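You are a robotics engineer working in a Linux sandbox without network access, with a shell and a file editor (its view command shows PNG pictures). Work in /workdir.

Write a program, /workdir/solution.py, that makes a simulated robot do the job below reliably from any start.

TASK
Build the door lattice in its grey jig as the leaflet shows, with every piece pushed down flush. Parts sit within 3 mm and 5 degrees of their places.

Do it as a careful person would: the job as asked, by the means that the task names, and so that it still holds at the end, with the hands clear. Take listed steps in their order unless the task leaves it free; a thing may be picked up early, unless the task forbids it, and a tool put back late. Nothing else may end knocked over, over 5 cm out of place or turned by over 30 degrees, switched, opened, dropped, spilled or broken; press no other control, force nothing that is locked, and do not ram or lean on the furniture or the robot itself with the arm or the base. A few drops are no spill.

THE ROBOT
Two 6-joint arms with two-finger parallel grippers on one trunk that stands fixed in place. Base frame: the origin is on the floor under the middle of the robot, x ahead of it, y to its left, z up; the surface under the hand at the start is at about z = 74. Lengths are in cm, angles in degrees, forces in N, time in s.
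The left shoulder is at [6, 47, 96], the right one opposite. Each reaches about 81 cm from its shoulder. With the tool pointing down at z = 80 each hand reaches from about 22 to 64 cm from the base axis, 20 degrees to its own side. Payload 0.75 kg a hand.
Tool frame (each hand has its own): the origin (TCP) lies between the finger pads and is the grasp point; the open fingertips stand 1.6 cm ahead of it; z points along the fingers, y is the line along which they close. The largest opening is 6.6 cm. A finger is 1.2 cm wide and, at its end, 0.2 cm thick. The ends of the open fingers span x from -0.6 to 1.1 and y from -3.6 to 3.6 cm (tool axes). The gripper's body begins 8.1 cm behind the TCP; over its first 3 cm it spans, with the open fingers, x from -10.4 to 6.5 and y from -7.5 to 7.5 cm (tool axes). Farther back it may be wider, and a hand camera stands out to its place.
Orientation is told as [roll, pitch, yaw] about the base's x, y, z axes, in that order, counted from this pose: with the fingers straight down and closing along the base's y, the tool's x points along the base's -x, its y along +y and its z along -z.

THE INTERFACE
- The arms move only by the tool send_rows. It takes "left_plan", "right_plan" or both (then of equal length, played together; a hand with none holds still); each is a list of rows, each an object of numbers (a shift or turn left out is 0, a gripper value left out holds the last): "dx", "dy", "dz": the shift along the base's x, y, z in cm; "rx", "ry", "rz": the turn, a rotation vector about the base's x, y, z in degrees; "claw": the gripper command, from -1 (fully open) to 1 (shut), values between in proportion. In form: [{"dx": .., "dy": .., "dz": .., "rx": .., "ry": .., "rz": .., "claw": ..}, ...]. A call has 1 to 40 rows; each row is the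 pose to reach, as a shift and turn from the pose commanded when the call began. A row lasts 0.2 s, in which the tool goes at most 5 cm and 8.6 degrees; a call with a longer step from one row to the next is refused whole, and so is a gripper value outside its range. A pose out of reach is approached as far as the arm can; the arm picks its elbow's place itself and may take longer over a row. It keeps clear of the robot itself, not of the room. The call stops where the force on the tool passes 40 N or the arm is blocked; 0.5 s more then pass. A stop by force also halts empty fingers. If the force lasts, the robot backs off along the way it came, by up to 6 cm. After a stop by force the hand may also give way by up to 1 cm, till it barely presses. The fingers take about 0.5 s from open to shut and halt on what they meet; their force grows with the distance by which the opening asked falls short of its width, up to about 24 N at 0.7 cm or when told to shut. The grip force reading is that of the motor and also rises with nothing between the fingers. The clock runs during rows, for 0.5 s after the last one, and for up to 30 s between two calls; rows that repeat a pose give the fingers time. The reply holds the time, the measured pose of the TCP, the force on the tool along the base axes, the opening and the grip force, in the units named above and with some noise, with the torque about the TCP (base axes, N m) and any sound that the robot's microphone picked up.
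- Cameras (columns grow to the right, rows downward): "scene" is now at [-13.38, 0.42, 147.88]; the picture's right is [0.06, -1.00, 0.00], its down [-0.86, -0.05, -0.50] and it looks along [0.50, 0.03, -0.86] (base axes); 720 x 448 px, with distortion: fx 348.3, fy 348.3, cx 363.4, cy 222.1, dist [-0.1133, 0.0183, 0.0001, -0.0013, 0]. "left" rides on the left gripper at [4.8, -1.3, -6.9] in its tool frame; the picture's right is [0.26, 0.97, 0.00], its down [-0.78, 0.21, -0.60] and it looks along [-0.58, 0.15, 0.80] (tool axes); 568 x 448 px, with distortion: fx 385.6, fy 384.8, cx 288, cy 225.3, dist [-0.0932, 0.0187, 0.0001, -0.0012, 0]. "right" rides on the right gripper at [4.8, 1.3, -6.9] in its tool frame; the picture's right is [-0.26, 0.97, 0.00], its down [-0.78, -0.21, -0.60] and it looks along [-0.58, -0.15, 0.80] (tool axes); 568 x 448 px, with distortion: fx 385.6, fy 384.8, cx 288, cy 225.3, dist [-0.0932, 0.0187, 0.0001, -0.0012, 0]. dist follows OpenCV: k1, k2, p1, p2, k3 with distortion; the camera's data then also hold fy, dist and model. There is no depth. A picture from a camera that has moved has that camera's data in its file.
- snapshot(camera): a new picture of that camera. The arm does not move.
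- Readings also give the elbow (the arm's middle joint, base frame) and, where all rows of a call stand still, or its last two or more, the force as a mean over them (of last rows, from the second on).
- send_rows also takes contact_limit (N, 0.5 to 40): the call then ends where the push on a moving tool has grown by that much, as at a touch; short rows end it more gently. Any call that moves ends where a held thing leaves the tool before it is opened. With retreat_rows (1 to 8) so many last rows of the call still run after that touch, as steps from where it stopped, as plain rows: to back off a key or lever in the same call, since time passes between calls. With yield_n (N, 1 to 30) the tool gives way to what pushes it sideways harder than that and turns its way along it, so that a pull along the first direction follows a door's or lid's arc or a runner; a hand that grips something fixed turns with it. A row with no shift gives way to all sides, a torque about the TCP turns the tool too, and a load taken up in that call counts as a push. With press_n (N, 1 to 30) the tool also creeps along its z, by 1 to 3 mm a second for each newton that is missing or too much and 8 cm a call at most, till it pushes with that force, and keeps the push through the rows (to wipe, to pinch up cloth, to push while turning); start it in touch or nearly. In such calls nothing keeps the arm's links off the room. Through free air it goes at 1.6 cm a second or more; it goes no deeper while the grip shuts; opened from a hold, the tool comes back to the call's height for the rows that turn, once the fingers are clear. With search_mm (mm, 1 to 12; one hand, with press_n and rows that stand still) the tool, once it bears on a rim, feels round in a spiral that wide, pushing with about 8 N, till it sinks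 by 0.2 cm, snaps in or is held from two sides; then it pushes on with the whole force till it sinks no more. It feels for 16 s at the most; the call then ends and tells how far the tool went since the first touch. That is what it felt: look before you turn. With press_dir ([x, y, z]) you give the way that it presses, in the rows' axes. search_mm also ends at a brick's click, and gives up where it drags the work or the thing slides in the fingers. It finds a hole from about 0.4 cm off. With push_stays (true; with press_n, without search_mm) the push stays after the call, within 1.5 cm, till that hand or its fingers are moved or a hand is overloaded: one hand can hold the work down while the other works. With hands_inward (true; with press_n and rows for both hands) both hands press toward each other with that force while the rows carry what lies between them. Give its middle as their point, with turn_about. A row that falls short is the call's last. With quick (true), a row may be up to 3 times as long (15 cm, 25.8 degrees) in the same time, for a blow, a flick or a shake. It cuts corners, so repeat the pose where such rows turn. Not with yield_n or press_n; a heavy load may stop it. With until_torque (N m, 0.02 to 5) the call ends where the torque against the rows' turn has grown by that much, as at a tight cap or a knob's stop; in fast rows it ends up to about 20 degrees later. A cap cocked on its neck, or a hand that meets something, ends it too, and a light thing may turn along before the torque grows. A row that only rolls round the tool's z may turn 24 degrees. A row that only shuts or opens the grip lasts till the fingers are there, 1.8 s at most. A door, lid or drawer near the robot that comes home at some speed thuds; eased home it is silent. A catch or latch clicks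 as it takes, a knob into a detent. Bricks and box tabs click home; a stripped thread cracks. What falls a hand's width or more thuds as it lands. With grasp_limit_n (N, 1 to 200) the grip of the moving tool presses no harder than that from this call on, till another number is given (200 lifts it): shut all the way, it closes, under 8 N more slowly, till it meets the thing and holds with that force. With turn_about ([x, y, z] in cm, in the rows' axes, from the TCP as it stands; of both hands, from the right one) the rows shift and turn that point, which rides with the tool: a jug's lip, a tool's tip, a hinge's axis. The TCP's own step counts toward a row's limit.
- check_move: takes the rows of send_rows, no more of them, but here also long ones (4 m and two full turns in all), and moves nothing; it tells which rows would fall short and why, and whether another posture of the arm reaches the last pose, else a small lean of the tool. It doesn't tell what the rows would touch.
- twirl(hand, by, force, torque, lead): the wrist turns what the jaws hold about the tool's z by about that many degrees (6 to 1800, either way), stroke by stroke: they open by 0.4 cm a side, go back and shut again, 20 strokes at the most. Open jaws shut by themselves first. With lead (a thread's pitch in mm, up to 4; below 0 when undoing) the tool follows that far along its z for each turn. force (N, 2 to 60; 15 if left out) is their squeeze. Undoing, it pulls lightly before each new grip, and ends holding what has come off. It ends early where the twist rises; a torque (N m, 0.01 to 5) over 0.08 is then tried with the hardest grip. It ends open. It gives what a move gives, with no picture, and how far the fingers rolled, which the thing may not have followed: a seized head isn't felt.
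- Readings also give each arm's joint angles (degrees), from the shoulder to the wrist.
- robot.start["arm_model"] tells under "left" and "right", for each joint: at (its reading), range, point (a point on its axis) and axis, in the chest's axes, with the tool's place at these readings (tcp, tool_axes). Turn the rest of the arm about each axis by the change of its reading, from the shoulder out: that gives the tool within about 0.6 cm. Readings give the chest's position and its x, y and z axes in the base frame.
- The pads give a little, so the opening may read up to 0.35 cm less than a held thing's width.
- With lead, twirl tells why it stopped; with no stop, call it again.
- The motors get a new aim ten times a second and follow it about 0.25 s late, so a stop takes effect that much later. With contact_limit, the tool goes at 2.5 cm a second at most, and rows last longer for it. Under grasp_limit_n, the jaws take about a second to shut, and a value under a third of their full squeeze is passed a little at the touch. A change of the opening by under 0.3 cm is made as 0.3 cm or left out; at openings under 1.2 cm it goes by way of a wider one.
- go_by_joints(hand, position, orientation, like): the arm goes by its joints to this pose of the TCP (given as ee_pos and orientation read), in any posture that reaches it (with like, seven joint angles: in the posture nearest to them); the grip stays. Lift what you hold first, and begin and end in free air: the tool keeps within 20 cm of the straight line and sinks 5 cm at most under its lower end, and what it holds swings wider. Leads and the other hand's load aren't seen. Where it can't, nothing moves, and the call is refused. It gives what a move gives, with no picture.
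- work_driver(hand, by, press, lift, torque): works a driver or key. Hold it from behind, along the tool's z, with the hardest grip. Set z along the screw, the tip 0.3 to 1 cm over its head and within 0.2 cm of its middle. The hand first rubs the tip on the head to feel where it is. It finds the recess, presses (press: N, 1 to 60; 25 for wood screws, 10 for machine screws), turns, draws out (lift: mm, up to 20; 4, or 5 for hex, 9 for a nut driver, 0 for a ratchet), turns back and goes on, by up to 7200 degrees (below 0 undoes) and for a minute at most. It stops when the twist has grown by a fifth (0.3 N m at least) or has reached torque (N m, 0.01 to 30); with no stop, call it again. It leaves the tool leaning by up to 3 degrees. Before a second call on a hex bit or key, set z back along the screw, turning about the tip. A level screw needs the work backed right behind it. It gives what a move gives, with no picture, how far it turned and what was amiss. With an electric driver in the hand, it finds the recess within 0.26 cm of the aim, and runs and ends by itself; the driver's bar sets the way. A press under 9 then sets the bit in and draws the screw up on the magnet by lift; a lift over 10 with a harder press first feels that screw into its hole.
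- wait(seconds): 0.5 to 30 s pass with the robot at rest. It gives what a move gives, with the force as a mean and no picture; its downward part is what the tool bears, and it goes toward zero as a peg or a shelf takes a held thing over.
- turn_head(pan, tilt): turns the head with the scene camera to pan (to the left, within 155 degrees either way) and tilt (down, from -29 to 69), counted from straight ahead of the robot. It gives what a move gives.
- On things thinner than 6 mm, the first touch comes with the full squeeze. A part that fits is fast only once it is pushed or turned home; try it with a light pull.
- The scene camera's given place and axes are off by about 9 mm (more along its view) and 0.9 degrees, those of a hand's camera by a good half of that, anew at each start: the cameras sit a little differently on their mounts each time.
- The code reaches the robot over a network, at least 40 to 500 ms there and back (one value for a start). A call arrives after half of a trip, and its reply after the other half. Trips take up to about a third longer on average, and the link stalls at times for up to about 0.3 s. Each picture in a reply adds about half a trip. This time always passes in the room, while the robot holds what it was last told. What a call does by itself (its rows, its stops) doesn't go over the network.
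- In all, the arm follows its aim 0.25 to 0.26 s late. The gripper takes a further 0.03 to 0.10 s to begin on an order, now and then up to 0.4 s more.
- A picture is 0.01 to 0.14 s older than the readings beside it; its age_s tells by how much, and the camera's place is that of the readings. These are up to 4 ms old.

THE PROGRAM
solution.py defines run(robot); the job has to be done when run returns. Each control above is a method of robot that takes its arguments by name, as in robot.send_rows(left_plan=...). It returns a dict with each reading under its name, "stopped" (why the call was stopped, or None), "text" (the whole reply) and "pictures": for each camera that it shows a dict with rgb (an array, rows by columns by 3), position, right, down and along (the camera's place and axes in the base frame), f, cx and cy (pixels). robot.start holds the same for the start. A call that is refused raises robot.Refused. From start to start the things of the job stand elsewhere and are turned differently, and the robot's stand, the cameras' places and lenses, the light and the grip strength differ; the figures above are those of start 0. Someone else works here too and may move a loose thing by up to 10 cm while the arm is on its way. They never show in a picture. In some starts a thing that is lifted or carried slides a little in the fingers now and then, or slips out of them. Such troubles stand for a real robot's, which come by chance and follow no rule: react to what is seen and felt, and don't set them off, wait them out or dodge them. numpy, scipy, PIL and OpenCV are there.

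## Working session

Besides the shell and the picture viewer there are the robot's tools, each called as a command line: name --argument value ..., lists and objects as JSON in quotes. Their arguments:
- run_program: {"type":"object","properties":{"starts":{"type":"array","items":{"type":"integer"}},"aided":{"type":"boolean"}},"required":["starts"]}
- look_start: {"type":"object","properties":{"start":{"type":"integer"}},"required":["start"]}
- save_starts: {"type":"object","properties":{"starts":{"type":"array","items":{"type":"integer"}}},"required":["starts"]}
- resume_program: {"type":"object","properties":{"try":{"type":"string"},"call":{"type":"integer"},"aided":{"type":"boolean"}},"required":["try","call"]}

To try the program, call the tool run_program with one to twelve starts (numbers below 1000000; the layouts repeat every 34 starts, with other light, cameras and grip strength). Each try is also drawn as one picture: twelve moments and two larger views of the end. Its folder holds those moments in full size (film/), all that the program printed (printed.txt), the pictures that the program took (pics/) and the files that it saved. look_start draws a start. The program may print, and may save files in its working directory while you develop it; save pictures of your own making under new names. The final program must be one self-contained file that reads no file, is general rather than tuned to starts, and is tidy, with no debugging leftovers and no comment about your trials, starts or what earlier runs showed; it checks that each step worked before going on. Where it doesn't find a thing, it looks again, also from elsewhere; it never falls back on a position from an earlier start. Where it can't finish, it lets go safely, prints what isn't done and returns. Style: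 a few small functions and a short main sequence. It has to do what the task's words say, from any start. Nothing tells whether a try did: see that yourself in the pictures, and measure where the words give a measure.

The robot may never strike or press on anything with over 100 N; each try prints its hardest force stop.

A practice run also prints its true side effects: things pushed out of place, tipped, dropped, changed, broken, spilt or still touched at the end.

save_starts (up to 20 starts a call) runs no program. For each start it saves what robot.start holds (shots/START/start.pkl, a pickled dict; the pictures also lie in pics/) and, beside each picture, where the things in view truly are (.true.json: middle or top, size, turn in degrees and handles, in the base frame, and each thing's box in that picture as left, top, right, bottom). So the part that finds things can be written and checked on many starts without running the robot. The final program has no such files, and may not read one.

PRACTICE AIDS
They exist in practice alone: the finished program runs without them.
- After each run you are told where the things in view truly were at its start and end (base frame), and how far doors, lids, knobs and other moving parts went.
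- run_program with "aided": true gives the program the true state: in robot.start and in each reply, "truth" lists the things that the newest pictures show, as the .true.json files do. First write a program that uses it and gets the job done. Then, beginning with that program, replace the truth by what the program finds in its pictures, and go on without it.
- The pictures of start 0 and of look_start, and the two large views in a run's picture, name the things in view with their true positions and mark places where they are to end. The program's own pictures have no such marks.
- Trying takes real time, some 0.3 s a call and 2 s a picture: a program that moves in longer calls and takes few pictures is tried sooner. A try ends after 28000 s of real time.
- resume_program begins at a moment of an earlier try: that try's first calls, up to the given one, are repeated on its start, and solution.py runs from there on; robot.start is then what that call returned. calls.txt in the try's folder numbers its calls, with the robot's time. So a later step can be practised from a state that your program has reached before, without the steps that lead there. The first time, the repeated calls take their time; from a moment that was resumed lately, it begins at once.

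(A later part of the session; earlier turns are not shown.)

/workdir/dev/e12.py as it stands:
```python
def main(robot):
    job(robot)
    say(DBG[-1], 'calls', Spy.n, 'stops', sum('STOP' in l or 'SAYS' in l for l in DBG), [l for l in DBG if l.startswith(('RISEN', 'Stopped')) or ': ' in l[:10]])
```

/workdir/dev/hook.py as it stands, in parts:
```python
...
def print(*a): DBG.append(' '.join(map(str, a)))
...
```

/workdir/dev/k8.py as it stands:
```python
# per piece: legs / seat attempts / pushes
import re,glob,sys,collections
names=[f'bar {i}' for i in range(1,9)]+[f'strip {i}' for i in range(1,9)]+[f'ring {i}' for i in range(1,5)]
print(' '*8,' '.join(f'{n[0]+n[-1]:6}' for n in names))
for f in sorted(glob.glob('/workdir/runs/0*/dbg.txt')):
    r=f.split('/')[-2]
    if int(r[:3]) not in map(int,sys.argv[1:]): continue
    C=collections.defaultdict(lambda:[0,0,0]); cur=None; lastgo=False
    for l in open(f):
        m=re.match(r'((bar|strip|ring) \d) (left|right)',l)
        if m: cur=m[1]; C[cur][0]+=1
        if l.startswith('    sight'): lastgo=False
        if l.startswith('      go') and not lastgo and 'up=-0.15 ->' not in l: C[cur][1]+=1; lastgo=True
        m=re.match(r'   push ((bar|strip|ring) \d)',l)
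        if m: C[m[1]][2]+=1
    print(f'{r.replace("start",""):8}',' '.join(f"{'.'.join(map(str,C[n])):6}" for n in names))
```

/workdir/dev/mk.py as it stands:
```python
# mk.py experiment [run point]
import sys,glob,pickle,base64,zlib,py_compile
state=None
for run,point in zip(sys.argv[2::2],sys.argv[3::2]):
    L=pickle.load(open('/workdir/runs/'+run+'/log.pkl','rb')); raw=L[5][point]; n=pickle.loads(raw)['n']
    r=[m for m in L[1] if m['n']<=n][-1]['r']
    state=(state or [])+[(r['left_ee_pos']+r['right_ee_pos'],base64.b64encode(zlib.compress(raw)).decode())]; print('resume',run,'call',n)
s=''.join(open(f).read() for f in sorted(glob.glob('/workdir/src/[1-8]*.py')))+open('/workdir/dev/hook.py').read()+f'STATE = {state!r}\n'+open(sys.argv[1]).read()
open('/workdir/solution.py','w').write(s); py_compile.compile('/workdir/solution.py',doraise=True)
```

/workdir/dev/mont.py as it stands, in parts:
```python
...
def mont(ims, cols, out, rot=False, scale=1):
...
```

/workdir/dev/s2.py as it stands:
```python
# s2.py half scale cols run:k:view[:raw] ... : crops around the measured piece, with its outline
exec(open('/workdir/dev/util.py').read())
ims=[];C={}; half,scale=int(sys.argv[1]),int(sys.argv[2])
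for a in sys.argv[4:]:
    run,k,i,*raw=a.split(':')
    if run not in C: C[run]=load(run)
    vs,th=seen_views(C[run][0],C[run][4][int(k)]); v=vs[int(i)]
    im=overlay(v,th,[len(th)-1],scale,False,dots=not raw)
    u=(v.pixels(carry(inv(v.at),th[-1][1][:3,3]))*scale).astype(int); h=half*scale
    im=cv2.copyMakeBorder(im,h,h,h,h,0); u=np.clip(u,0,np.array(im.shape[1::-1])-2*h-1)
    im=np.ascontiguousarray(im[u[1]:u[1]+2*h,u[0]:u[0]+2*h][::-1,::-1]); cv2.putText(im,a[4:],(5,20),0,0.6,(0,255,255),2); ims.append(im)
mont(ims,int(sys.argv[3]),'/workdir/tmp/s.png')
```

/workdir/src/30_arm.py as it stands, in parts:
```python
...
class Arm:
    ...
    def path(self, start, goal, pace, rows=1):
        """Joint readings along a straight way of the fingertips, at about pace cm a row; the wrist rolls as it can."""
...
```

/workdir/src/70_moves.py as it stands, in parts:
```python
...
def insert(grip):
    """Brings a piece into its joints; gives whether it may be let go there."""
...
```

```bash
cd /workdir && python3 dev/mk.py dev/e12.py && python3 -c "print([s%34 for s in (116,117,119,136,137,138,139,140,141,142,143,144)])"
```

```text
[14, 15, 17, 0, 1, 2, 3, 4, 5, 6, 7, 8]
```

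run_program --starts '[116,117,119,136,137,138,139,140,141,142,143,144]'

```text
start 116: the program ran to its end; ended at 3579 s after 1851 calls; force stops 1, the hardest at 40 N; side effects: none; picture: runs/059_start116/film.png
truly, at the start (base frame, cm): 
truly, at the end (base frame, cm): frame bar middle [66.5, -3.0, 76.0], turned -90.0 degrees; lattice strip middle [59.6, -3.0, 76.0], turned -90.0 degrees; lattice strip middle [53.0, -3.0, 76.0], turned -90.0 degrees; frame bar middle [46.1, -3.0, 76.0], turned -90.0 degrees; frame bar middle [56.3, 7.2, 76.1], turned 0.0 degrees; lattice strip middle [56.3, 0.3, 76.0], turned 0.0 degrees; lattice strip middle [56.3, -6.3, 76.0], turned -180.0 degrees; frame bar middle [56.3, -13.2, 76.0], turned 180.0 degrees; diagonal brace middle [62.9, 3.6, 76.0], turned 45.0 degrees; diagonal brace middle [62.9, 3.6, 76.1], turned 135.0 degrees; diagonal brace middle [62.9, -9.6, 76.0], turned 135.0 degrees; diagonal brace middle [62.9, -9.6, 76.0], turned 45.0 degrees; diagonal brace middle [49.7, 3.5, 76.0], turned 135.0 degrees; diagonal brace middle [49.7, 3.6, 76.0], turned 45.0 degrees; diagonal brace middle [49.7, -9.6, 76.0], turned 45.0 degrees; diagonal brace middle [49.7, -9.6, 76.0], turned -45.0 degrees
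All pieces sit flush in the jig. calls 1851 stops 2 ['bar 4: the left arm was stopped', 'bar 5: the left arm was stopped']

start 117: the program ran to its end; ended at 2391 s after 1340 calls; force stops 0; side effects: none; picture: runs/059_start117/film.png
truly, at the start (base frame, cm): 
truly, at the end (base frame, cm): frame bar middle [66.5, -3.0, 76.0], turned -90.0 degrees; lattice strip middle [59.6, -3.0, 76.0], turned -90.0 degrees; lattice strip middle [53.0, -3.0, 76.0], turned -90.0 degrees; frame bar middle [46.1, -3.0, 76.0], turned -90.0 degrees; frame bar middle [56.3, 7.2, 76.1], turned 0.0 degrees; lattice strip middle [56.3, 0.3, 76.1], turned 0.0 degrees; lattice strip middle [56.3, -6.3, 76.1], turned -180.0 degrees; frame bar middle [56.3, -13.2, 76.1], turned -180.0 degrees; diagonal brace middle [62.8, 3.6, 76.0], turned 46.0 degrees; diagonal brace middle [62.9, 3.6, 76.0], turned 135.0 degrees; diagonal brace middle [62.9, -9.6, 76.0], turned -45.0 degrees; diagonal brace middle [62.8, -9.6, 76.0], turned 45.0 degrees; diagonal brace middle [49.7, 3.6, 76.0], turned 135.0 degrees; diagonal brace middle [49.7, 3.6, 76.1], turned 45.0 degrees; diagonal brace middle [49.7, -9.6, 76.0], turned 45.0 degrees; diagonal brace middle [49.7, -9.6, 76.0], turned -45.0 degrees
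All pieces sit flush in the jig. calls 1340 stops 0 []

start 119: the program ran to its end; ended at 2509 s after 1457 calls; force stops 0; side effects: none; picture: runs/059_start119/film.png
truly, at the start (base frame, cm): 
truly, at the end (base frame, cm): frame bar middle [66.5, -3.0, 76.0], turned -90.0 degrees; lattice strip middle [59.6, -3.0, 76.0], turned -90.0 degrees; lattice strip middle [53.0, -3.0, 76.0], turned -90.0 degrees; frame bar middle [46.1, -3.0, 76.0], turned -90.0 degrees; frame bar middle [56.3, 7.2, 76.1], turned 0.0 degrees; lattice strip middle [56.3, 0.3, 76.1], turned 0.0 degrees; lattice strip middle [56.3, -6.3, 76.1], turned 180.0 degrees; frame bar middle [56.3, -13.2, 76.1], turned 180.0 degrees; diagonal brace middle [62.9, 3.6, 76.0], turned 45.0 degrees; diagonal brace middle [62.9, 3.6, 76.0], turned 135.0 degrees; diagonal brace middle [62.9, -9.6, 76.0], turned -45.0 degrees; diagonal brace middle [62.9, -9.6, 76.0], turned 45.0 degrees; diagonal brace middle [49.7, 3.6, 76.0], turned 135.0 degrees; diagonal brace middle [49.7, 3.6, 76.0], turned 45.0 degrees; diagonal brace middle [49.7, -9.6, 76.0], turned 45.0 degrees; diagonal brace middle [49.7, -9.6, 76.1], turned -45.0 degrees
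All pieces sit flush in the jig. calls 1457 stops 0 ['RISEN strip 6 (np.float64(0.02755578341832201), array([ 0.28, -0.02]))']

start 136: the program ran to its end; ended at 5061 s after 2837 calls; force stops 4, the hardest at 53 N; side effects: none; picture: runs/059_start136/film.png
truly, at the start (base frame, cm): 
truly, at the end (base frame, cm): 
Not flush in the jig: bar 1, strip 7, strip 8, ring 1, ring 2, ring 3, ring 4. calls 2837 stops 7 ['strip 7: no hand reaches strip 7', 'RISEN bar 1 (np.float64(0.0), array([0., 0.]))', 'bar 1: the right arm was stopped', 'bar 1: bar 1 is nowhere to be seen', 'bar 1: the right arm was stopped', 'bar 1: bar 1 is not in the fingers', 'bar 1: bar 1 is not in the fingers', 'bar 1: bar 1 is not in the fingers', 'bar 1: bar 1 is not in the fingers', 'bar 1: bar 1 is not in the fingers', 'strip 7: bar 1 does not go in', 'strip 7: strip 7 is nowhere to be seen', 'strip 7: strip 7 is nowhere to be seen', 'strip 7: strip 7 is nowhere to be seen', 'RISEN bar 1 (np.float64(25.50053149874471), array([-1.14, -1.17]))', 'bar 1: bar 1 is not in the fingers', 'bar 1: bar 1 is not in the fingers', 'bar 1: bar 1 is not in the fingers', 'bar 1: bar 1 is not in the fingers', 'bar 1: the right arm was stopped', 'bar 1: bar 1 is not in the fingers', 'bar 1: bar 1 is not in the fingers', 'bar 1: bar 1 is not in the fingers', 'strip 7: bar 1 does not go in', 'strip 7: the left arm was stopped', 'strip 7: strip 7 is nowhere to be seen', 'strip 7: strip 7 is nowhere to be seen', 'Stopped: strip 7 does not go in.']

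start 137: the program ran to its end; ended at 2496 s after 1419 calls; force stops 0; side effects: none; picture: runs/059_start137/film.png
truly, at the start (base frame, cm): 
truly, at the end (base frame, cm): frame bar middle [66.5, -3.0, 76.0], turned -90.0 degrees; lattice strip middle [59.6, -3.0, 76.0], turned -90.0 degrees; lattice strip middle [53.0, -3.0, 76.0], turned -90.0 degrees; frame bar middle [46.1, -3.0, 76.0], turned -90.0 degrees; frame bar middle [56.3, 7.2, 76.0], turned 0.0 degrees; lattice strip middle [56.3, 0.3, 76.0], turned 0.0 degrees; lattice strip middle [56.3, -6.3, 76.0], turned -180.0 degrees; frame bar middle [56.3, -13.2, 76.0], turned 180.0 degrees; diagonal brace middle [62.9, 3.6, 76.0], turned 46.0 degrees; diagonal brace middle [62.9, 3.6, 76.0], turned 136.0 degrees; diagonal brace middle [62.9, -9.6, 76.0], turned -45.0 degrees; diagonal brace middle [62.9, -9.6, 76.0], turned 45.0 degrees; diagonal brace middle [49.7, 3.6, 76.0], turned 135.0 degrees; diagonal brace middle [49.7, 3.6, 76.0], turned 45.0 degrees; diagonal brace middle [49.7, -9.6, 76.0], turned 45.0 degrees; diagonal brace middle [49.7, -9.6, 76.0], turned -45.0 degrees
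All pieces sit flush in the jig. calls 1419 stops 0 []

start 138: the program ran to its end; ended at 2477 s after 1365 calls; force stops 0; side effects: none; picture: runs/059_start138/film.png
truly, at the start (base frame, cm): 
truly, at the end (base frame, cm): frame bar middle [66.5, -3.0, 76.0], turned -90.0 degrees; lattice strip middle [59.6, -3.0, 76.0], turned -90.0 degrees; lattice strip middle [53.0, -3.0, 76.0], turned -90.0 degrees; frame bar middle [46.1, -3.0, 76.0], turned -90.0 degrees; frame bar middle [56.3, 7.2, 76.1], turned 0.0 degrees; lattice strip middle [56.3, 0.3, 76.0], turned 0.0 degrees; lattice strip middle [56.3, -6.3, 76.0], turned 180.0 degrees; frame bar middle [56.3, -13.2, 76.0], turned 180.0 degrees; diagonal brace middle [62.9, 3.6, 76.0], turned 45.0 degrees; diagonal brace middle [62.9, 3.6, 76.0], turned 135.0 degrees; diagonal brace middle [62.9, -9.6, 76.0], turned -45.0 degrees; diagonal brace middle [62.9, -9.6, 76.1], turned 45.0 degrees; diagonal brace middle [49.7, 3.6, 76.0], turned 135.0 degrees; diagonal brace middle [49.7, 3.6, 76.0], turned 45.0 degrees; diagonal brace middle [49.7, -9.6, 76.1], turned 45.0 degrees; diagonal brace middle [49.7, -9.6, 76.1], turned -45.0 degrees
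All pieces sit flush in the jig. calls 1365 stops 0 []

start 139: the program ran to its end; ended at 2483 s after 1280 calls; force stops 0; side effects: none; picture: runs/059_start139/film.png
truly, at the start (base frame, cm): 
truly, at the end (base frame, cm): frame bar middle [66.5, -3.0, 76.0], turned -90.0 degrees; lattice strip middle [59.6, -3.0, 76.0], turned -90.0 degrees; lattice strip middle [53.0, -3.0, 76.0], turned -90.0 degrees; frame bar middle [46.1, -3.0, 76.0], turned -90.0 degrees; frame bar middle [56.3, 7.2, 76.0], turned 0.0 degrees; lattice strip middle [56.3, 0.3, 76.0], turned 0.0 degrees; lattice strip middle [56.3, -6.3, 76.0], turned -180.0 degrees; frame bar middle [56.3, -13.2, 76.0], turned -180.0 degrees; diagonal brace middle [62.8, 3.6, 76.0], turned 45.0 degrees; diagonal brace middle [62.8, 3.6, 76.0], turned 135.0 degrees; diagonal brace middle [62.8, -9.6, 76.0], turned -45.0 degrees; diagonal brace middle [62.8, -9.6, 76.0], turned 46.0 degrees; diagonal brace middle [49.7, 3.6, 76.0], turned 135.0 degrees; diagonal brace middle [49.7, 3.6, 76.0], turned 45.0 degrees; diagonal brace middle [49.7, -9.6, 76.0], turned 45.0 degrees; diagonal brace middle [49.7, -9.6, 76.0], turned -45.0 degrees
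All pieces sit flush in the jig. calls 1280 stops 0 []

start 140: the program ran to its end; ended at 2619 s after 1553 calls; force stops 0; side effects: none; picture: runs/059_start140/film.png
truly, at the start (base frame, cm): 
truly, at the end (base frame, cm): frame bar middle [66.5, -3.0, 76.0], turned -90.0 degrees; lattice strip middle [59.6, -3.0, 76.0], turned -90.0 degrees; lattice strip middle [53.0, -3.0, 76.0], turned -90.0 degrees; frame bar middle [46.1, -3.0, 76.1], turned -90.0 degrees; frame bar middle [56.3, 7.2, 76.1], turned 0.0 degrees; lattice strip middle [56.3, 0.3, 76.0], turned 0.0 degrees; lattice strip middle [56.3, -6.3, 76.1], turned 180.0 degrees; frame bar middle [56.3, -13.2, 76.1], turned -180.0 degrees; diagonal brace middle [62.9, 3.6, 76.0], turned 45.0 degrees; diagonal brace middle [62.9, 3.6, 76.0], turned 135.0 degrees; diagonal brace middle [62.9, -9.6, 76.0], turned -45.0 degrees; diagonal brace middle [62.9, -9.6, 76.0], turned 45.0 degrees; diagonal brace middle [49.8, 3.6, 76.1], turned 135.0 degrees; diagonal brace middle [49.8, 3.6, 76.1], turned 46.0 degrees; diagonal brace middle [49.7, -9.6, 76.0], turned 45.0 degrees; diagonal brace middle [49.7, -9.6, 76.0], turned -45.0 degrees
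All pieces sit flush in the jig. calls 1553 stops 0 ['RISEN bar 6 (np.float64(0.01636231430142498), array([0.35, 0.03]))', 'RISEN strip 6 (np.float64(0.11213688705433228), array([0.2 , 0.25]))']

start 141: the program ran to its end; ended at 3076 s after 1530 calls; force stops 0; side effects: none; picture: runs/059_start141/film.png
truly, at the start (base frame, cm): 
truly, at the end (base frame, cm): frame bar middle [66.5, -3.0, 76.0], turned -90.0 degrees; lattice strip middle [59.6, -3.0, 76.0], turned -90.0 degrees; lattice strip middle [53.0, -3.0, 76.0], turned -90.0 degrees; frame bar middle [46.1, -3.0, 76.0], turned -90.0 degrees; frame bar middle [56.3, 7.2, 76.1], turned 0.0 degrees; lattice strip middle [56.3, 0.3, 76.1], turned 0.0 degrees; lattice strip middle [56.3, -6.3, 76.1], turned -180.0 degrees; frame bar middle [56.3, -13.2, 76.1], turned -180.0 degrees; diagonal brace middle [62.9, 3.6, 76.1], turned 46.0 degrees; diagonal brace middle [62.9, 3.6, 76.1], turned 135.0 degrees; diagonal brace middle [62.9, -9.6, 76.0], turned -45.0 degrees; diagonal brace middle [62.9, -9.6, 76.0], turned 45.0 degrees; diagonal brace middle [49.7, 3.6, 76.1], turned 135.0 degrees; diagonal brace middle [49.7, 3.6, 76.1], turned 45.0 degrees; diagonal brace middle [49.7, -9.6, 76.0], turned 45.0 degrees; diagonal brace middle [49.7, -9.6, 76.0], turned -45.0 degrees
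All pieces sit flush in the jig. calls 1530 stops 0 []

start 142: the program ran to its end; ended at 83 s after 46 calls; force stops 0; side effects: none; picture: runs/059_start142/film.png
truly, at the start (base frame, cm): 
truly, at the end (base frame, cm): 
Not flush in the jig: bar 1, bar 2, bar 3, bar 4, bar 5, bar 6, bar 7, bar 8, strip 1, strip 2, strip 3, strip 4, strip 5, strip 6, strip 7, strip 8, ring 1, ring 2, ring 3, ring 4. calls 46 stops 0 ['Stopped: the right camera does not show the jig.']

start 143: the program ran to its end; ended at 2807 s after 1578 calls; force stops 0; side effects: none; picture: runs/059_start143/film.png
truly, at the start (base frame, cm): 
truly, at the end (base frame, cm): frame bar middle [66.5, -3.0, 76.0], turned -90.0 degrees; lattice strip middle [59.6, -3.0, 76.0], turned -90.0 degrees; lattice strip middle [53.0, -3.0, 76.0], turned -90.0 degrees; frame bar middle [46.1, -3.0, 76.0], turned -90.0 degrees; frame bar middle [56.3, 7.2, 76.0], turned -180.0 degrees; lattice strip middle [56.3, 0.3, 76.0], turned 0.0 degrees; lattice strip middle [56.3, -6.3, 76.0], turned -180.0 degrees; frame bar middle [56.3, -13.2, 76.0], turned 180.0 degrees; diagonal brace middle [62.9, 3.6, 76.0], turned 45.0 degrees; diagonal brace middle [62.9, 3.6, 76.0], turned 135.0 degrees; diagonal brace middle [62.9, -9.6, 76.0], turned -45.0 degrees; diagonal brace middle [62.9, -9.6, 76.1], turned 45.0 degrees; diagonal brace middle [49.7, 3.6, 76.0], turned 135.0 degrees; diagonal brace middle [49.7, 3.6, 76.0], turned 45.0 degrees; diagonal brace middle [49.7, -9.6, 76.0], turned 45.0 degrees; diagonal brace middle [49.7, -9.6, 76.0], turned -45.0 degrees
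All pieces sit flush in the jig. calls 1578 stops 1 ['bar 5: the left arm was stopped', 'RISEN strip 5 (np.float64(0.02527096021793139), array([0.24, 0.05]))', 'RISEN strip 5 (np.float64(0.05896655056580806), array([0.21, 0.13]))']

start 144: the program ran to its end; ended at 2433 s after 1389 calls; force stops 0; side effects: none; picture: runs/059_start144/film.png
truly, at the start (base frame, cm): 
truly, at the end (base frame, cm): frame bar middle [66.5, -3.0, 76.0], turned -90.0 degrees; lattice strip middle [59.6, -3.0, 76.0], turned -90.0 degrees; lattice strip middle [53.0, -3.0, 76.0], turned -90.0 degrees; frame bar middle [46.1, -3.0, 76.0], turned -90.0 degrees; frame bar middle [56.3, 7.2, 76.0], turned 0.0 degrees; lattice strip middle [56.3, 0.3, 76.0], turned 0.0 degrees; lattice strip middle [56.3, -6.3, 76.0], turned -180.0 degrees; frame bar middle [56.3, -13.2, 76.0], turned 180.0 degrees; diagonal brace middle [62.9, 3.6, 76.0], turned 45.0 degrees; diagonal brace middle [62.9, 3.6, 76.0], turned 135.0 degrees; diagonal brace middle [62.9, -9.6, 76.0], turned -45.0 degrees; diagonal brace middle [62.9, -9.6, 76.1], turned 45.0 degrees; diagonal brace middle [49.7, 3.6, 76.0], turned 135.0 degrees; diagonal brace middle [49.7, 3.6, 76.0], turned 45.0 degrees; diagonal brace middle [49.7, -9.6, 76.0], turned 45.0 degrees; diagonal brace middle [49.7, -9.6, 76.0], turned -45.0 degrees
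All pieces sit flush in the jig. calls 1389 stops 0 []
```

```bash
cd /workdir; cat runs/059_start142/dbg.txt | cut -c1-200; python3 dev/k8.py 59; python3 dev/k3.py 059_start136 'strip 7' 8 900; grep -h "  cal " runs/05[259]*/dbg.txt | awk '{printf "%s ",$3; if (NR%16==0) print ""}'
```

```text
  cal left 0.89
  cal left 0.94
  cal left 0.94
  cal left 0.97
  cal left 0.87
  cal left 0.94
  cal left 0.84
  cal left 0.85
  end stop left 66.3 65.88558125133454 [ 4.55 -4.78 13.52]
  cal right 0.32
  cal right 0.34
  cal right 0.29
  cal right 0.32
  cal right 0.55
  cal right 0.98
  cal right 0.82
  cal right 0.92
Stopped: the right camera does not show the jig.
Not flush in the jig: bar 1, bar 2, bar 3, bar 4, bar 5, bar 6, bar 7, bar 8, strip 1, strip 2, strip 3, strip 4, strip 5, strip 6, strip 7, strip 8, ring 1, ring 2, ring 3, ring 4.
         b1     b2     b3     b4     b5     b6     b7     b8     s1     s2     s3     s4     s5     s6     s7     s8     r1     r2     r3     r4    
059_116  2.1.0  2.1.0  1.1.0  2.1.0  2.6.6  1.2.1  2.2.0  2.2.1  1.1.3  5.3.1  2.1.1  1.1.1  5.4.1  1.1.1  1.3.3  1.1.1  1.1.0  1.1.0  2.1.2  1.2.0 
059_117  2.1.0  2.1.0  1.1.0  1.1.0  1.2.5  1.2.1  2.2.1  2.2.1  1.1.3  1.1.2  2.1.2  1.1.1  2.1.1  1.1.1  1.1.1  1.3.1  1.1.0  1.1.0  1.1.1  1.1.0 
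059_119  2.1.0  2.1.0  1.1.0  1.1.0  1.2.4  2.4.1  2.2.1  2.2.1  2.1.4  1.1.2  2.1.2  1.1.1  2.1.1  1.1.4  1.1.1  1.1.2  1.1.0  1.1.0  1.1.0  1.1.0 
059_136  28.2.0 2.1.0  1.1.0  2.1.0  1.2.9  1.2.1  2.2.1  2.2.1  1.2.3  1.1.3  2.1.2  1.1.3  2.1.1  1.1.3  4.2.0  0.0.0  0.0.0  0.0.0  0.0.0  0.0.0 
059_137  2.1.0  2.1.0  1.1.0  1.1.0  2.3.8  1.2.1  2.2.1  2.2.1  1.1.4  1.1.1  2.1.2  1.1.1  2.1.1  1.1.3  1.1.1  1.1.1  1.1.0  1.1.0  1.1.0  1.1.0 
059_138  2.1.0  2.1.0  1.1.0  2.2.0  1.2.8  1.2.1  2.2.1  2.2.1  1.1.1  1.1.1  2.1.3  1.1.1  2.1.1  1.1.2  1.1.1  1.1.1  1.1.0  1.1.0  1.1.0  1.1.0 
059_139  2.1.0  2.1.0  1.1.0  1.1.0  1.2.4  1.3.1  2.2.1  2.2.1  1.1.2  1.1.1  2.1.1  1.1.1  2.1.1  1.1.3  1.1.1  1.1.2  1.1.0  1.1.0  1.1.1  1.1.0 
059_140  2.1.0  2.1.0  1.1.0  1.1.0  1.2.8  1.2.2  2.2.1  2.2.1  1.1.3  1.1.1  2.1.1  1.1.2  2.1.3  1.1.1  3.4.4  1.1.1  1.1.0  1.1.0  1.1.0  1.1.0 
059_141  2.1.0  2.1.0  1.1.0  1.1.0  1.2.4  1.2.0  2.2.1  2.2.1  1.1.3  1.1.4  2.1.3  1.1.1  7.5.2  1.1.2  1.1.1  1.1.1  1.1.0  1.1.0  2.1.0  1.1.0 
059_142  0.0.0  0.0.0  0.0.0  0.0.0  0.0.0  0.0.0  0.0.0  0.0.0  0.0.0  0.0.0  0.0.0  0.0.0  0.0.0  0.0.0  0.0.0  0.0.0  0.0.0  0.0.0  0.0.0  0.0.0 
059_143  2.1.0  2.1.0  1.1.0  1.1.0  4.2.4  1.3.1  2.2.2  2.2.1  1.1.2  1.1.2  2.1.1  1.1.2  2.1.2  1.1.4  1.1.1  1.1.1  1.1.0  1.1.0  1.1.0  2.4.0 
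059_144  2.1.0  2.1.0  1.1.0  1.1.0  1.2.5  1.3.1  2.2.2  2.2.1  1.1.3  1.1.1  2.1.1  1.1.1  2.1.1  1.1.3  2.4.1  1.1.1  1.1.0  1.1.0  1.1.0  1.1.0 
== 059_start136 strip 7
right (0, 0.0, 0.0, 0, 25) ->-6.6,6.6 c2.2: M100 0.94(4.3,-24.8,-1.00 y-0 p-0 r-0) g0.43 S101 0.58(-6.8,6.6,2.52 y45 p-0 r-1) S102 0.41(-6.9,6.8,1.37 y45 p0 r-0) S103 0.44(-7.1,6.5,1.25 y46 p1 r0) !!STOP 1254 stopped in row 3 (right hand): the force on the tool passed its limit at 40 N (the readings are from S104 0.28(-18.6,-0.3,2.85 y88 p6 r-1)
right (0, 0.0, 0.0, 180, 25) ->-6.6,6.6 c2.3: M105 0.16(-19.8,0.3,-1.29 y87 p-0 r-0) M106 0.32(-19.4,-0.0,-0.87 y75 p-5 r1) k1.0 M107 0.58(-19.4,3.4,-1.76 y-11 p0 r34)
left (-90, -1.4, 0.0, 0, 0) ->-19.,0. c1.5: M108 0.07(-19.2,3.4,-1.75 y-11 p0 r-146) M109 0.71(-18.7,3.4,-2.10 y-10 p-0 r33) k0.99 M110 0.47(-18.8,2.9,-1.46 y-9 p-1 r-128) T:o hand reaches strip 7 M111 0.45(10.2,0.0,-0.12 y90 p0 r-1) M112 0.1(3.3,0.0,-0.34 y90 p0 r-1) M113 0.16(-3.2,0.0,0.73 y90 p-0 r1) M114 0.15(-10.2,0.0,0.06 y90 p0 r-0) M115 0.13(-0.0,10.3,-0.06 y0 p-1 r2) M116 0.09(0.0,3.3,0.20 y-0 p-2 r-0) M117 0.13(-0.0,-3.3,0.06 y-0 p-1 r0) M118 0.15(0.0,-10.2,0.01 y-0 p-1 r0) M119 0.09(6.6,6.6,0.40 y45 p0 r-0) M120 0.16(6.6,-6.6,0.37 y-45 p1 r0) M121 0.15(-6.6,6.6,-0.02 y135 p1 r1) M122 0.21(-6.6,-6.6,-0.22 y-135 p-4 r0) M123 0.04(6.6,6.6,-0.12 y135 p0 r0) M124 0.09(6.6,-6.6,-0.14 y45 p-0 r-0) M125 0.4(10.3,0.0,0.05 y90 p0 r3) M126 0.39(10.4,0.9,0.09 y93 p3 r-1) M127 0.0(11.2,0.4,-0.68 y89 p-1 r2) k0.61 k0.81 M128 0.0(0.5,-4.7,1.95 y-12 p-17 r-2) k0.56 k0.74 M129 0.65(-5.9,-10.8,
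DRAG l -13.75 -3.84 -1.18 | -0. 11.97 -0. | -9.16 -34.19 -29.05 d0.03 -0.1 -0.42 !!STOP 2586 stopped in row 13 (left hand): the force on the tool changed by as much as was asked; the commanded  T:e left arm was stopped M266 0.5(-15.2,1.9,-1.75 y-78 p-10 r43) k0.97 k0.96 M267 0.4(-19.3,9.1,-1.89 y2 p1 r-47) k0.58 k0.99 M268 0.38(-21.2,-14.5,-1.25 y3 p-0 r2) k0.9 k0.98 M269 0.35(-19.3,-14.4,-1.25 y3 p-0 r2) k0.61 k0.99 M270 0.37(-21.3,-14.5,-1.26 y3 p-0 r2) k0.98 k0.97 M271 0.54(-18.7,6.5,-2.08 y3 p-1 r-47) k0.97 k0.98 M272 0.43(-25.1,7.5,-1.65 y4 p0 r5) k0.93 k0.99 M273 0.37(-21.1,-14.5,-1.26 y3 p-0 r2) k0.58 k0.86 M274 0.0(-23.2,6.7,-0.81 y4 p0 r9) k0.85 k0.96 M275 0.52(-15.1,1.4,-1.52 y-76 p-9 r-102) k0.25 T: is nowhere to be seen M276 0.48(-15.1,2.1,-1.85 y-79 p-9 r43) k0.97 k0.96 M277 0.41(-23.2,7.6,-1.65 y4 p0 r5) k0.58 k0.99 M278 0.36(-21.3,-14.6,-1.25 y3 p-0 r2) k0.91 k0.98 M279 0.
0.92 0.95 0.98 0.98 0.93 0.97 0.93 0.88 0.94 0.97 0.98 0.96 0.96 0.98 0.94 0.93 
0.7 0.95 0.97 0.96 0.84 0.96 0.94 0.9 0.88 0.95 0.94 0.96 0.88 0.98 0.92 0.91 
0.83 0.84 0.78 0.98 0.9 0.97 0.9 0.89 0.86 0.9 0.85 0.83 0.88 0.93 0.85 0.89 
0.95 0.94 0.92 0.92 0.91 0.93 0.94 0.84 0.8 0.93 0.96 0.91 0.83 0.99 0.91 0.94 
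0.84 0.97 0.99 0.98 0.98 0.98 0.98 0.95 0.85 0.95 0.97 0.89 0.99 0.98 0.93 0.9 
0.83 0.87 0.86 0.98 0.97 0.94 0.9 0.89 0.68 0.79 0.8 0.87 0.93 0.96 0.83 0.9 
0.8 0.94 0.96 0.98 0.87 0.98 0.91 0.87 0.71 0.95 0.93 0.94 0.89 0.98 0.93 0.9 
0.97 0.89 0.86 0.96 0.86 0.95 0.88 0.81 0.96 0.9 0.88 0.88 0.86 0.96 0.91 0.91 
0.87 0.96 0.98 0.98 0.87 0.98 0.94 0.88 0.67 0.97 0.98 0.93 0.87 0.99 0.93 0.93 
0.9 0.9 0.88 0.91 0.92 0.9 0.86 0.82 0.91 0.87 0.88 0.91 0.81 0.97 0.78 0.9 
0.77 0.97 0.99 0.98 0.98 0.98 0.96 0.87 0.92 0.96 1.0 0.93 1.0 0.99 0.96 0.96 
0.99 0.97 0.99 0.99 0.87 0.97 0.95 0.94 0.96 0.96 0.99 0.91 0.92 0.99 0.95 0.94 
0.7 0.96 0.94 0.96 0.84 0.96 0.93 0.89 0.89 0.95 0.94 0.95 0.88 0.98 0.92 0.92 
0.89 0.95 0.97 0.97 0.86 0.92 0.89 0.87 0.78 0.96 0.98 0.93 0.85 0.98 0.89 0.95 
0.82 0.97 0.99 0.98 0.96 0.98 0.98 0.86 0.85 0.96 0.99 0.92 0.87 0.97 0.95 0.96 
0.86 0.93 0.99 0.98 0.83 0.98 0.95 0.86 0.81 0.96 0.99 0.93 0.8 0.94 0.83 0.93 
0.94 0.97 0.98 0.97 0.97 0.97 0.92 0.94 0.91 0.97 0.96 0.95 0.99 0.98 0.94 0.92 
0.9 0.96 0.98 0.98 0.86 0.98 0.93 0.87 0.67 0.97 0.96 0.93 0.86 0.98 0.92 0.94 
0.74 0.97 1.0 0.97 0.91 0.99 0.96 0.86 0.7 0.95 0.98 0.92 0.82 1.0 0.93 0.93 
0.88 0.94 0.92 0.93 0.93 0.93 0.95 0.93 0.78 0.91 0.89 0.91 0.83 0.99 0.92 0.9 
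0.97 0.97 0.98 0.99 0.87 0.98 0.92 0.94 0.85 0.97 0.99 0.93 0.88 0.99 0.9 0.93 
0.78 0.96 0.98 0.98 0.98 0.96 0.9 0.87 0.63 0.92 0.99 0.9 0.99 0.99 0.91 0.96 
0.69 0.93 0.97 0.97 0.96 0.98 0.91 0.88 0.62 0.96 0.97 0.93 0.98 0.98 0.94 0.93 
0.76 0.98 0.98 0.99 0.9 0.97 0.95 0.88 0.55 0.54 0.79 0.93 0.89 1.0 0.92 0.96 
0.75 0.98 0.99 0.98 0.85 0.98 0.95 0.89 0.66 0.97 0.98 0.91 0.93 1.0 0.95 0.94 
0.8 0.96 0.97 0.95 0.85 0.94 0.92 0.85 0.7 0.95 0.99 0.92 0.81 0.99 0.9 0.95 
0.87 0.95 0.98 0.98 0.85 0.97 0.86 0.86 0.91 0.95 0.97 0.92 0.85 0.97 0.88 0.91 
0.89 0.94 0.94 0.97 0.87 0.94 0.84 0.85 0.32 0.34 0.29 0.32 0.55 0.98 0.82 0.92 
0.85 0.9 0.91 0.97 0.88 0.97 0.91 0.82 0.88 0.88 0.8 0.91 0.91 0.94 0.89 0.88 
0.92 0.97 0.99 0.98 0.96 0.98 0.97 0.85 0.87 0.97 0.97 0.94 0.88 0.99 0.96 0.92 
```

```bash
cd /workdir && ls runs/059_start142/pics | head -60; python3 - <<'E'
import sys,glob,cv2
sys.path.insert(0,'/workdir/dev')
from mont import mont
fs=sorted(glob.glob('/workdir/runs/059_start142/pics/*right.png'),key=lambda s:int(s.split('/')[-1].split('_')[0]))
ims=[]
for f in fs[1:]:
    im=cv2.imread(f)[::-1,::-1].copy(); cv2.putText(im,f.split('/')[-1],(5,22),0,0.7,(0,255,255),2); ims.append(cv2.resize(im,None,fx=.7,fy=.7))
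mont(ims,4,'/workdir/tmp/s.png')
E
```

```text
000_left.json
000_left.png
000_right.json
000_right.png
000_scene.json
000_scene.png
004_scene.json
004_scene.png
008_left.json
008_left.png
010_left.json
010_left.png
012_left.json
012_left.png
015_left.json
015_left.png
018_left.json
018_left.png
021_left.json
021_left.png
023_left.json
023_left.png
026_left.json
026_left.png
028_left.json
028_left.png
038_right.json
038_right.png
040_right.json
040_right.png
042_right.json
042_right.png
045_right.json
045_right.png
047_right.json
047_right.png
050_right.json
050_right.png
052_right.json
052_right.png
055_right.json
055_right.png
057_right.json
057_right.png
```

View /workdir/tmp/s.png

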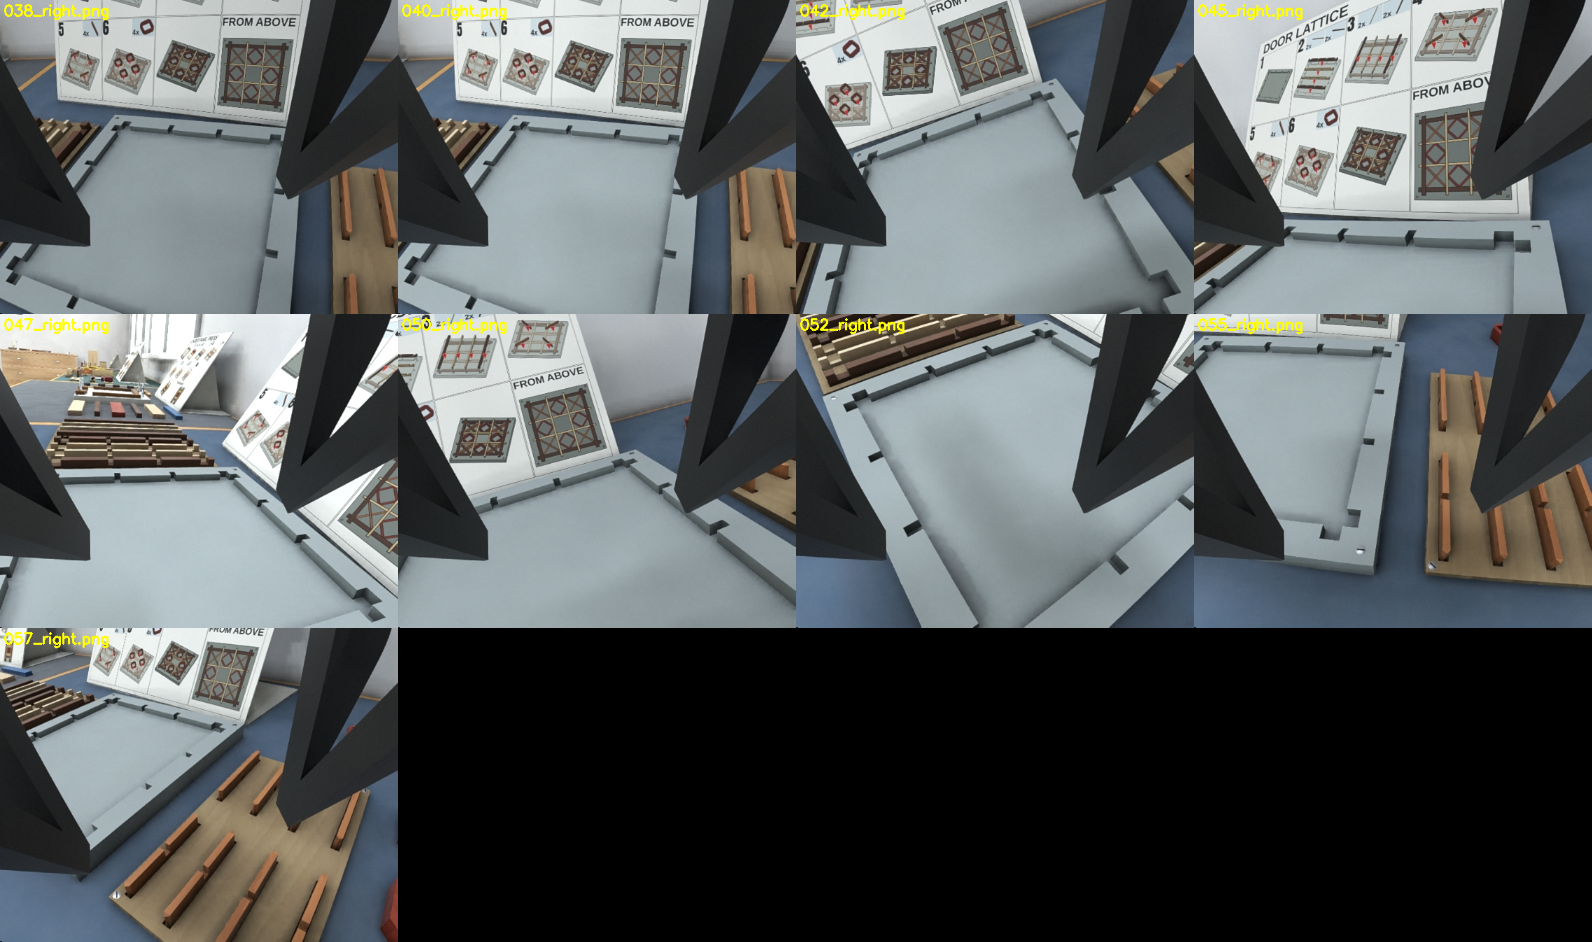

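```bash
cd /workdir && n=$(grep -n "POINT strip 6 done" runs/059_start136/dbg.txt | cut -d: -f1); sed -n "$((n-14)),$((n+75))p" runs/059_start136/dbg.txt | grep -v "settle\|^      # " | cut -c1-170; grep "end stop" runs/059*/dbg.txt | awk '{printf "%s %s %.1f; ",substr($1,15,3),$4,$6}'
```

```text
      press 16 [-0.01  0.04  0.06]
    look left [-0.06 -0.   -0.07 -0.01  0.09  0.12]
    look right [ 0.05 -0.04  0.01 -0.11 -0.14 -0.08]
    measure strip 6 0.98 [-0.06  0.05  0.11 -0.92 -1.18  0.03] [ 6.53 -6.61  0.01 -0.4  -1.48 45.03]
   push strip 6 right [2.2 0.  0.8] [ 10.47 -39.07  28.76] 30
      press 2 [0.12 0.09 0.2 ]
      press 9 [0.07 0.06 0.05]
      press 16 [0.06 0.07 0.02]
    look left [-0.06  0.02 -0.06  0.    0.09  0.1 ]
    look right [ 0.04 -0.04 -0.01 -0.17 -0.12 -0.09]
    measure strip 6 0.98 [-0.04  0.03  0.02 -1.58  0.14  0.28] [ 6.55 -6.61 -0.08 -1.55 -0.49 45.28]
POINT strip 6 done 1200
strip 7 right (0, 0.0, 0.0, 0, 25) [-6.6  6.6 -0.1] 2.2
    look right [-0.02  0.01  0.   -0.02 -0.02 -0.02]
    measure strip 7 0.94 [ 0.   -0.01  0.    0.    0.01 -0.06] [  4.3  -24.8   -1.     0.     0.01  -0.06]
      gripped 0.43 [ 0.13  0.06 -0.   -0.22  0.29  0.18]
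POINT strip 7 held 1208
    look left [ 0.03  0.02 -0.04  0.06  0.02  0.09]
    look right [-0.01 -0.04 -0.05 -0.13  0.01 -0.07]
    sight strip 7 0.58 [-0.06 -0.    0.04  0.75 -0.25 -0.01] [-6.83  6.64  2.52 -1.04 -0.28 44.5 ]
      go up=1.05 -> [ 0.11  0.01  1.48 -0.16 -0.75  0.07] 1.48
      go up=1.33 down=2 -> [ 0.02 -0.01  1.47 -0.15 -0.26  0.12] 1.47
      go up=1.32 down=2 -> [ 0.03 -0.01  1.46 -0.06 -0.26  0.07] 1.46
      go along=[ 0.2 -0.2  0.   0.   0. ] aside=[ 0.   0.   0.2 -0.2  0. ] ahead=[ 1. -1.  0.  0.  0.] left=[ 0.  0.  1. -1.  0.] -> [-0.05 -0.02  1.46 -0.24 -0.14 -0.12]
      go up=1.31 down=2 -> [-0.04 -0.03  1.41 -0.15 -0.15  0.02] 1.41
      go along=[ 0.2 -0.2  0.   0.   0. ] aside=[ 0.   0.   0.2 -0.2  0. ] ahead=[ 1.5 -1.5  0.   0.   0. ] left=[ 0.   0.   1.5 -1.5  0. ] -> [ 0.01 -0.01  1.36 -0.15 -0
      go up=1.21 down=2 -> [ 0.08  0.02  1.34 -0.22  0.16 -0.06] 1.34
      go along=[ 0.2 -0.2  0.   0.   0. ] aside=[ 0.   0.   0.2 -0.2  0. ] ahead=[ 2. -2.  0.  0.  0.] left=[ 0.  0.  2. -2.  0.] -> [ 0.03 -0.    1.27 -0.15 -0.14 -0.07]
      go up=1.17 ahead=0 left=0 down=0 -> [ 0.05  0.02  1.26 -0.06 -0.15 -0.02] 1.26
    look left [ 0.01  0.03 -0.03  0.04  0.05  0.06]
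    look right [ 0.01 -0.02 -0.07  0.01 -0.08 -0.02]
    sight strip 7 0.41 [-0.08  0.36 -0.19  0.2  -0.19  0.03] [-6.87  6.85  1.37 -0.09 -0.5  44.79]
      go up=1.05 -> [ 0.02  0.32  1.45  0.3  -0.    0.71] 1.45
      go up=1.3 down=2 -> [-0.02  0.33  1.46  0.3   0.1   0.72] 1.46
      go up=1.31 down=2 -> [-0.    0.33  1.45  0.21  0.1   0.68] 1.44
      go along=[ 0.2 -0.2  0.   0.   0. ] aside=[ 0.   0.   0.2 -0.2  0. ] ahead=[ 1. -1.  0.  0.  0.] left=[ 0.  0.  1. -1.  0.] -> [-0.02  0.31  1.57  0.03  0.02  0.48]
      go up=1.42 down=2 -> [-0.01  0.3   1.47  0.21  0.1   0.68] 1.46
      go along=[ 0.2 -0.2  0.   0.   0. ] aside=[ 0.   0.   0.2 -0.2  0. ] ahead=[ 1.5 -1.5  0.   0.   0. ] left=[ 0.   0.   1.5 -1.5  0. ] -> [-0.02  0.3   1.67  0.12  0
      go up=1.52 down=2 -> [-0.01  0.31  1.43  0.13  0.31  0.66] 1.43
      go along=[ 0.2 -0.2  0.   0.   0. ] aside=[ 0.   0.   0.2 -0.2  0. ] ahead=[ 2. -2.  0.  0.  0.] left=[ 0.  0.  2. -2.  0.] -> [-0.02  0.31  1.66  0.04  0.22  0.52]
      go up=1.51 down=2 -> [0.03 0.32 1.43 0.22 0.41 0.63] 1.42
      go along=[ 0.2 -0.2  0.   0.   0. ] aside=[ 0.   0.   0.2 -0.2  0. ] ahead=[ 2.2 -2.2  0.   0.   0. ] left=[ 0.   0.   2.2 -2.2  0. ] -> [-0.03  0.31  1.53  0.03  0
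      go up=1.43 ahead=0 left=0 down=0 -> [-0.01  0.32  1.38  0.12  0.21  0.64] 1.38
    look left [ 0.02  0.02 -0.04  0.06  0.01  0.08]
    look right [-0.01 -0.05 -0.02 -0.09 -0.16  0.11]
    sight strip 7 0.44 [ 0.32 -0.01 -0.14 -0.   -0.66 -0.05] [-7.07  6.52  1.25  0.4  -0.42 45.52]
   STOP 1254 stopped in row 3 (right hand): the force on the tool passed its limit at 40 N (the readings are from after the stop); the commanded pose is now the measured 
    look left [ 0.03 -0.    0.    0.08  0.14  0.03]
    look right [-0.02  0.02 -0.   -0.03 -0.03 -0.02]
    sight strip 7 0.28 [-0.26  0.01  0.12  0.06 -5.92  0.04] [-18.59  -0.28   2.85   4.28  -5.48  87.95]
      go up=-0.15 -> [-0.43  1.24  2.02 -1.96 -2.6  -0.73] 2.06
strip 7 right (0, 0.0, 0.0, 180, 25) [-6.6  6.6 -0.1] 2.3
    look right [ 0.06  0.04 -0.01  0.01 -0.12 -0.04]
    measure strip 7 0.16 [ 0.26 -0.25  0.01 -0.01  0.   -3.06] [-19.75   0.26  -1.29  -0.01  -0.    86.94]
    look left [ 0.01 -0.01 -0.01  0.05  0.07  0.06]
    look right [ 0.02  0.05  0.06 -0.03 -0.13 -0.06]
    measure strip 7 0.32 [ -0.02  -0.59   0.03   1.4    4.9  -14.81] [-19.41  -0.02  -0.87  -2.66   4.78  75.13]
    look left [ 0.02 -0.   -0.01  0.08  0.04  0.05]
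    look right [ 0.    0.04  0.02 -0.04 -0.12 -0.05]
    seek strip 7 -20.0 0.0 1.0 [-21.69   0.19   0.52  -0.06   0.07  -8.39]
    measure strip 7 0.58 [ 1.76  3.5  -2.27 33.95 -0.89 -2.07] [-19.44   3.4   -1.76  33.78  -3.3  -10.23]
strip 7 left (-90, -1.4, 0.0, 0, 0) [-19.   0.   3.] 1.5
    look left [ 0.   -0.02 -0.01  0.04  0.1   0.02]
    measure strip 7 0.07 [   0.2     0.      0.   -179.98    0.24   -0.05] [ -19.24    3.36   -1.75 -145.55   13.63   -4.32]
116 left 65.4; 116 right 67.3; 117 left 71.0; 117 right 69.9; 119 left 65.4; 119 right 64.9; 136 left 70.4; 136 right 70.5; 137 left 70.5; 137 right 70.0; 138 left 69.3; 138 right 70.3; 139 left 66.0; 139 right 70.4; 140 left 70.4; 140 right 71.0; 141 left 70.6; 141 right 67.7; 142 left 65.9; 143 left 69.1; 143 right 70.2; 144 left 69.8; 144 right 70.5; 
```

```bash
cd /workdir && python3 dev/s2.py 130 2 4 059_start136:101:0 059_start136:101:1 059_start136:103:0 059_start136:103:1 059_start136:104:0 059_start136:105:0 059_start136:112:0 059_start136:112:1
```

```text
(no output)
```

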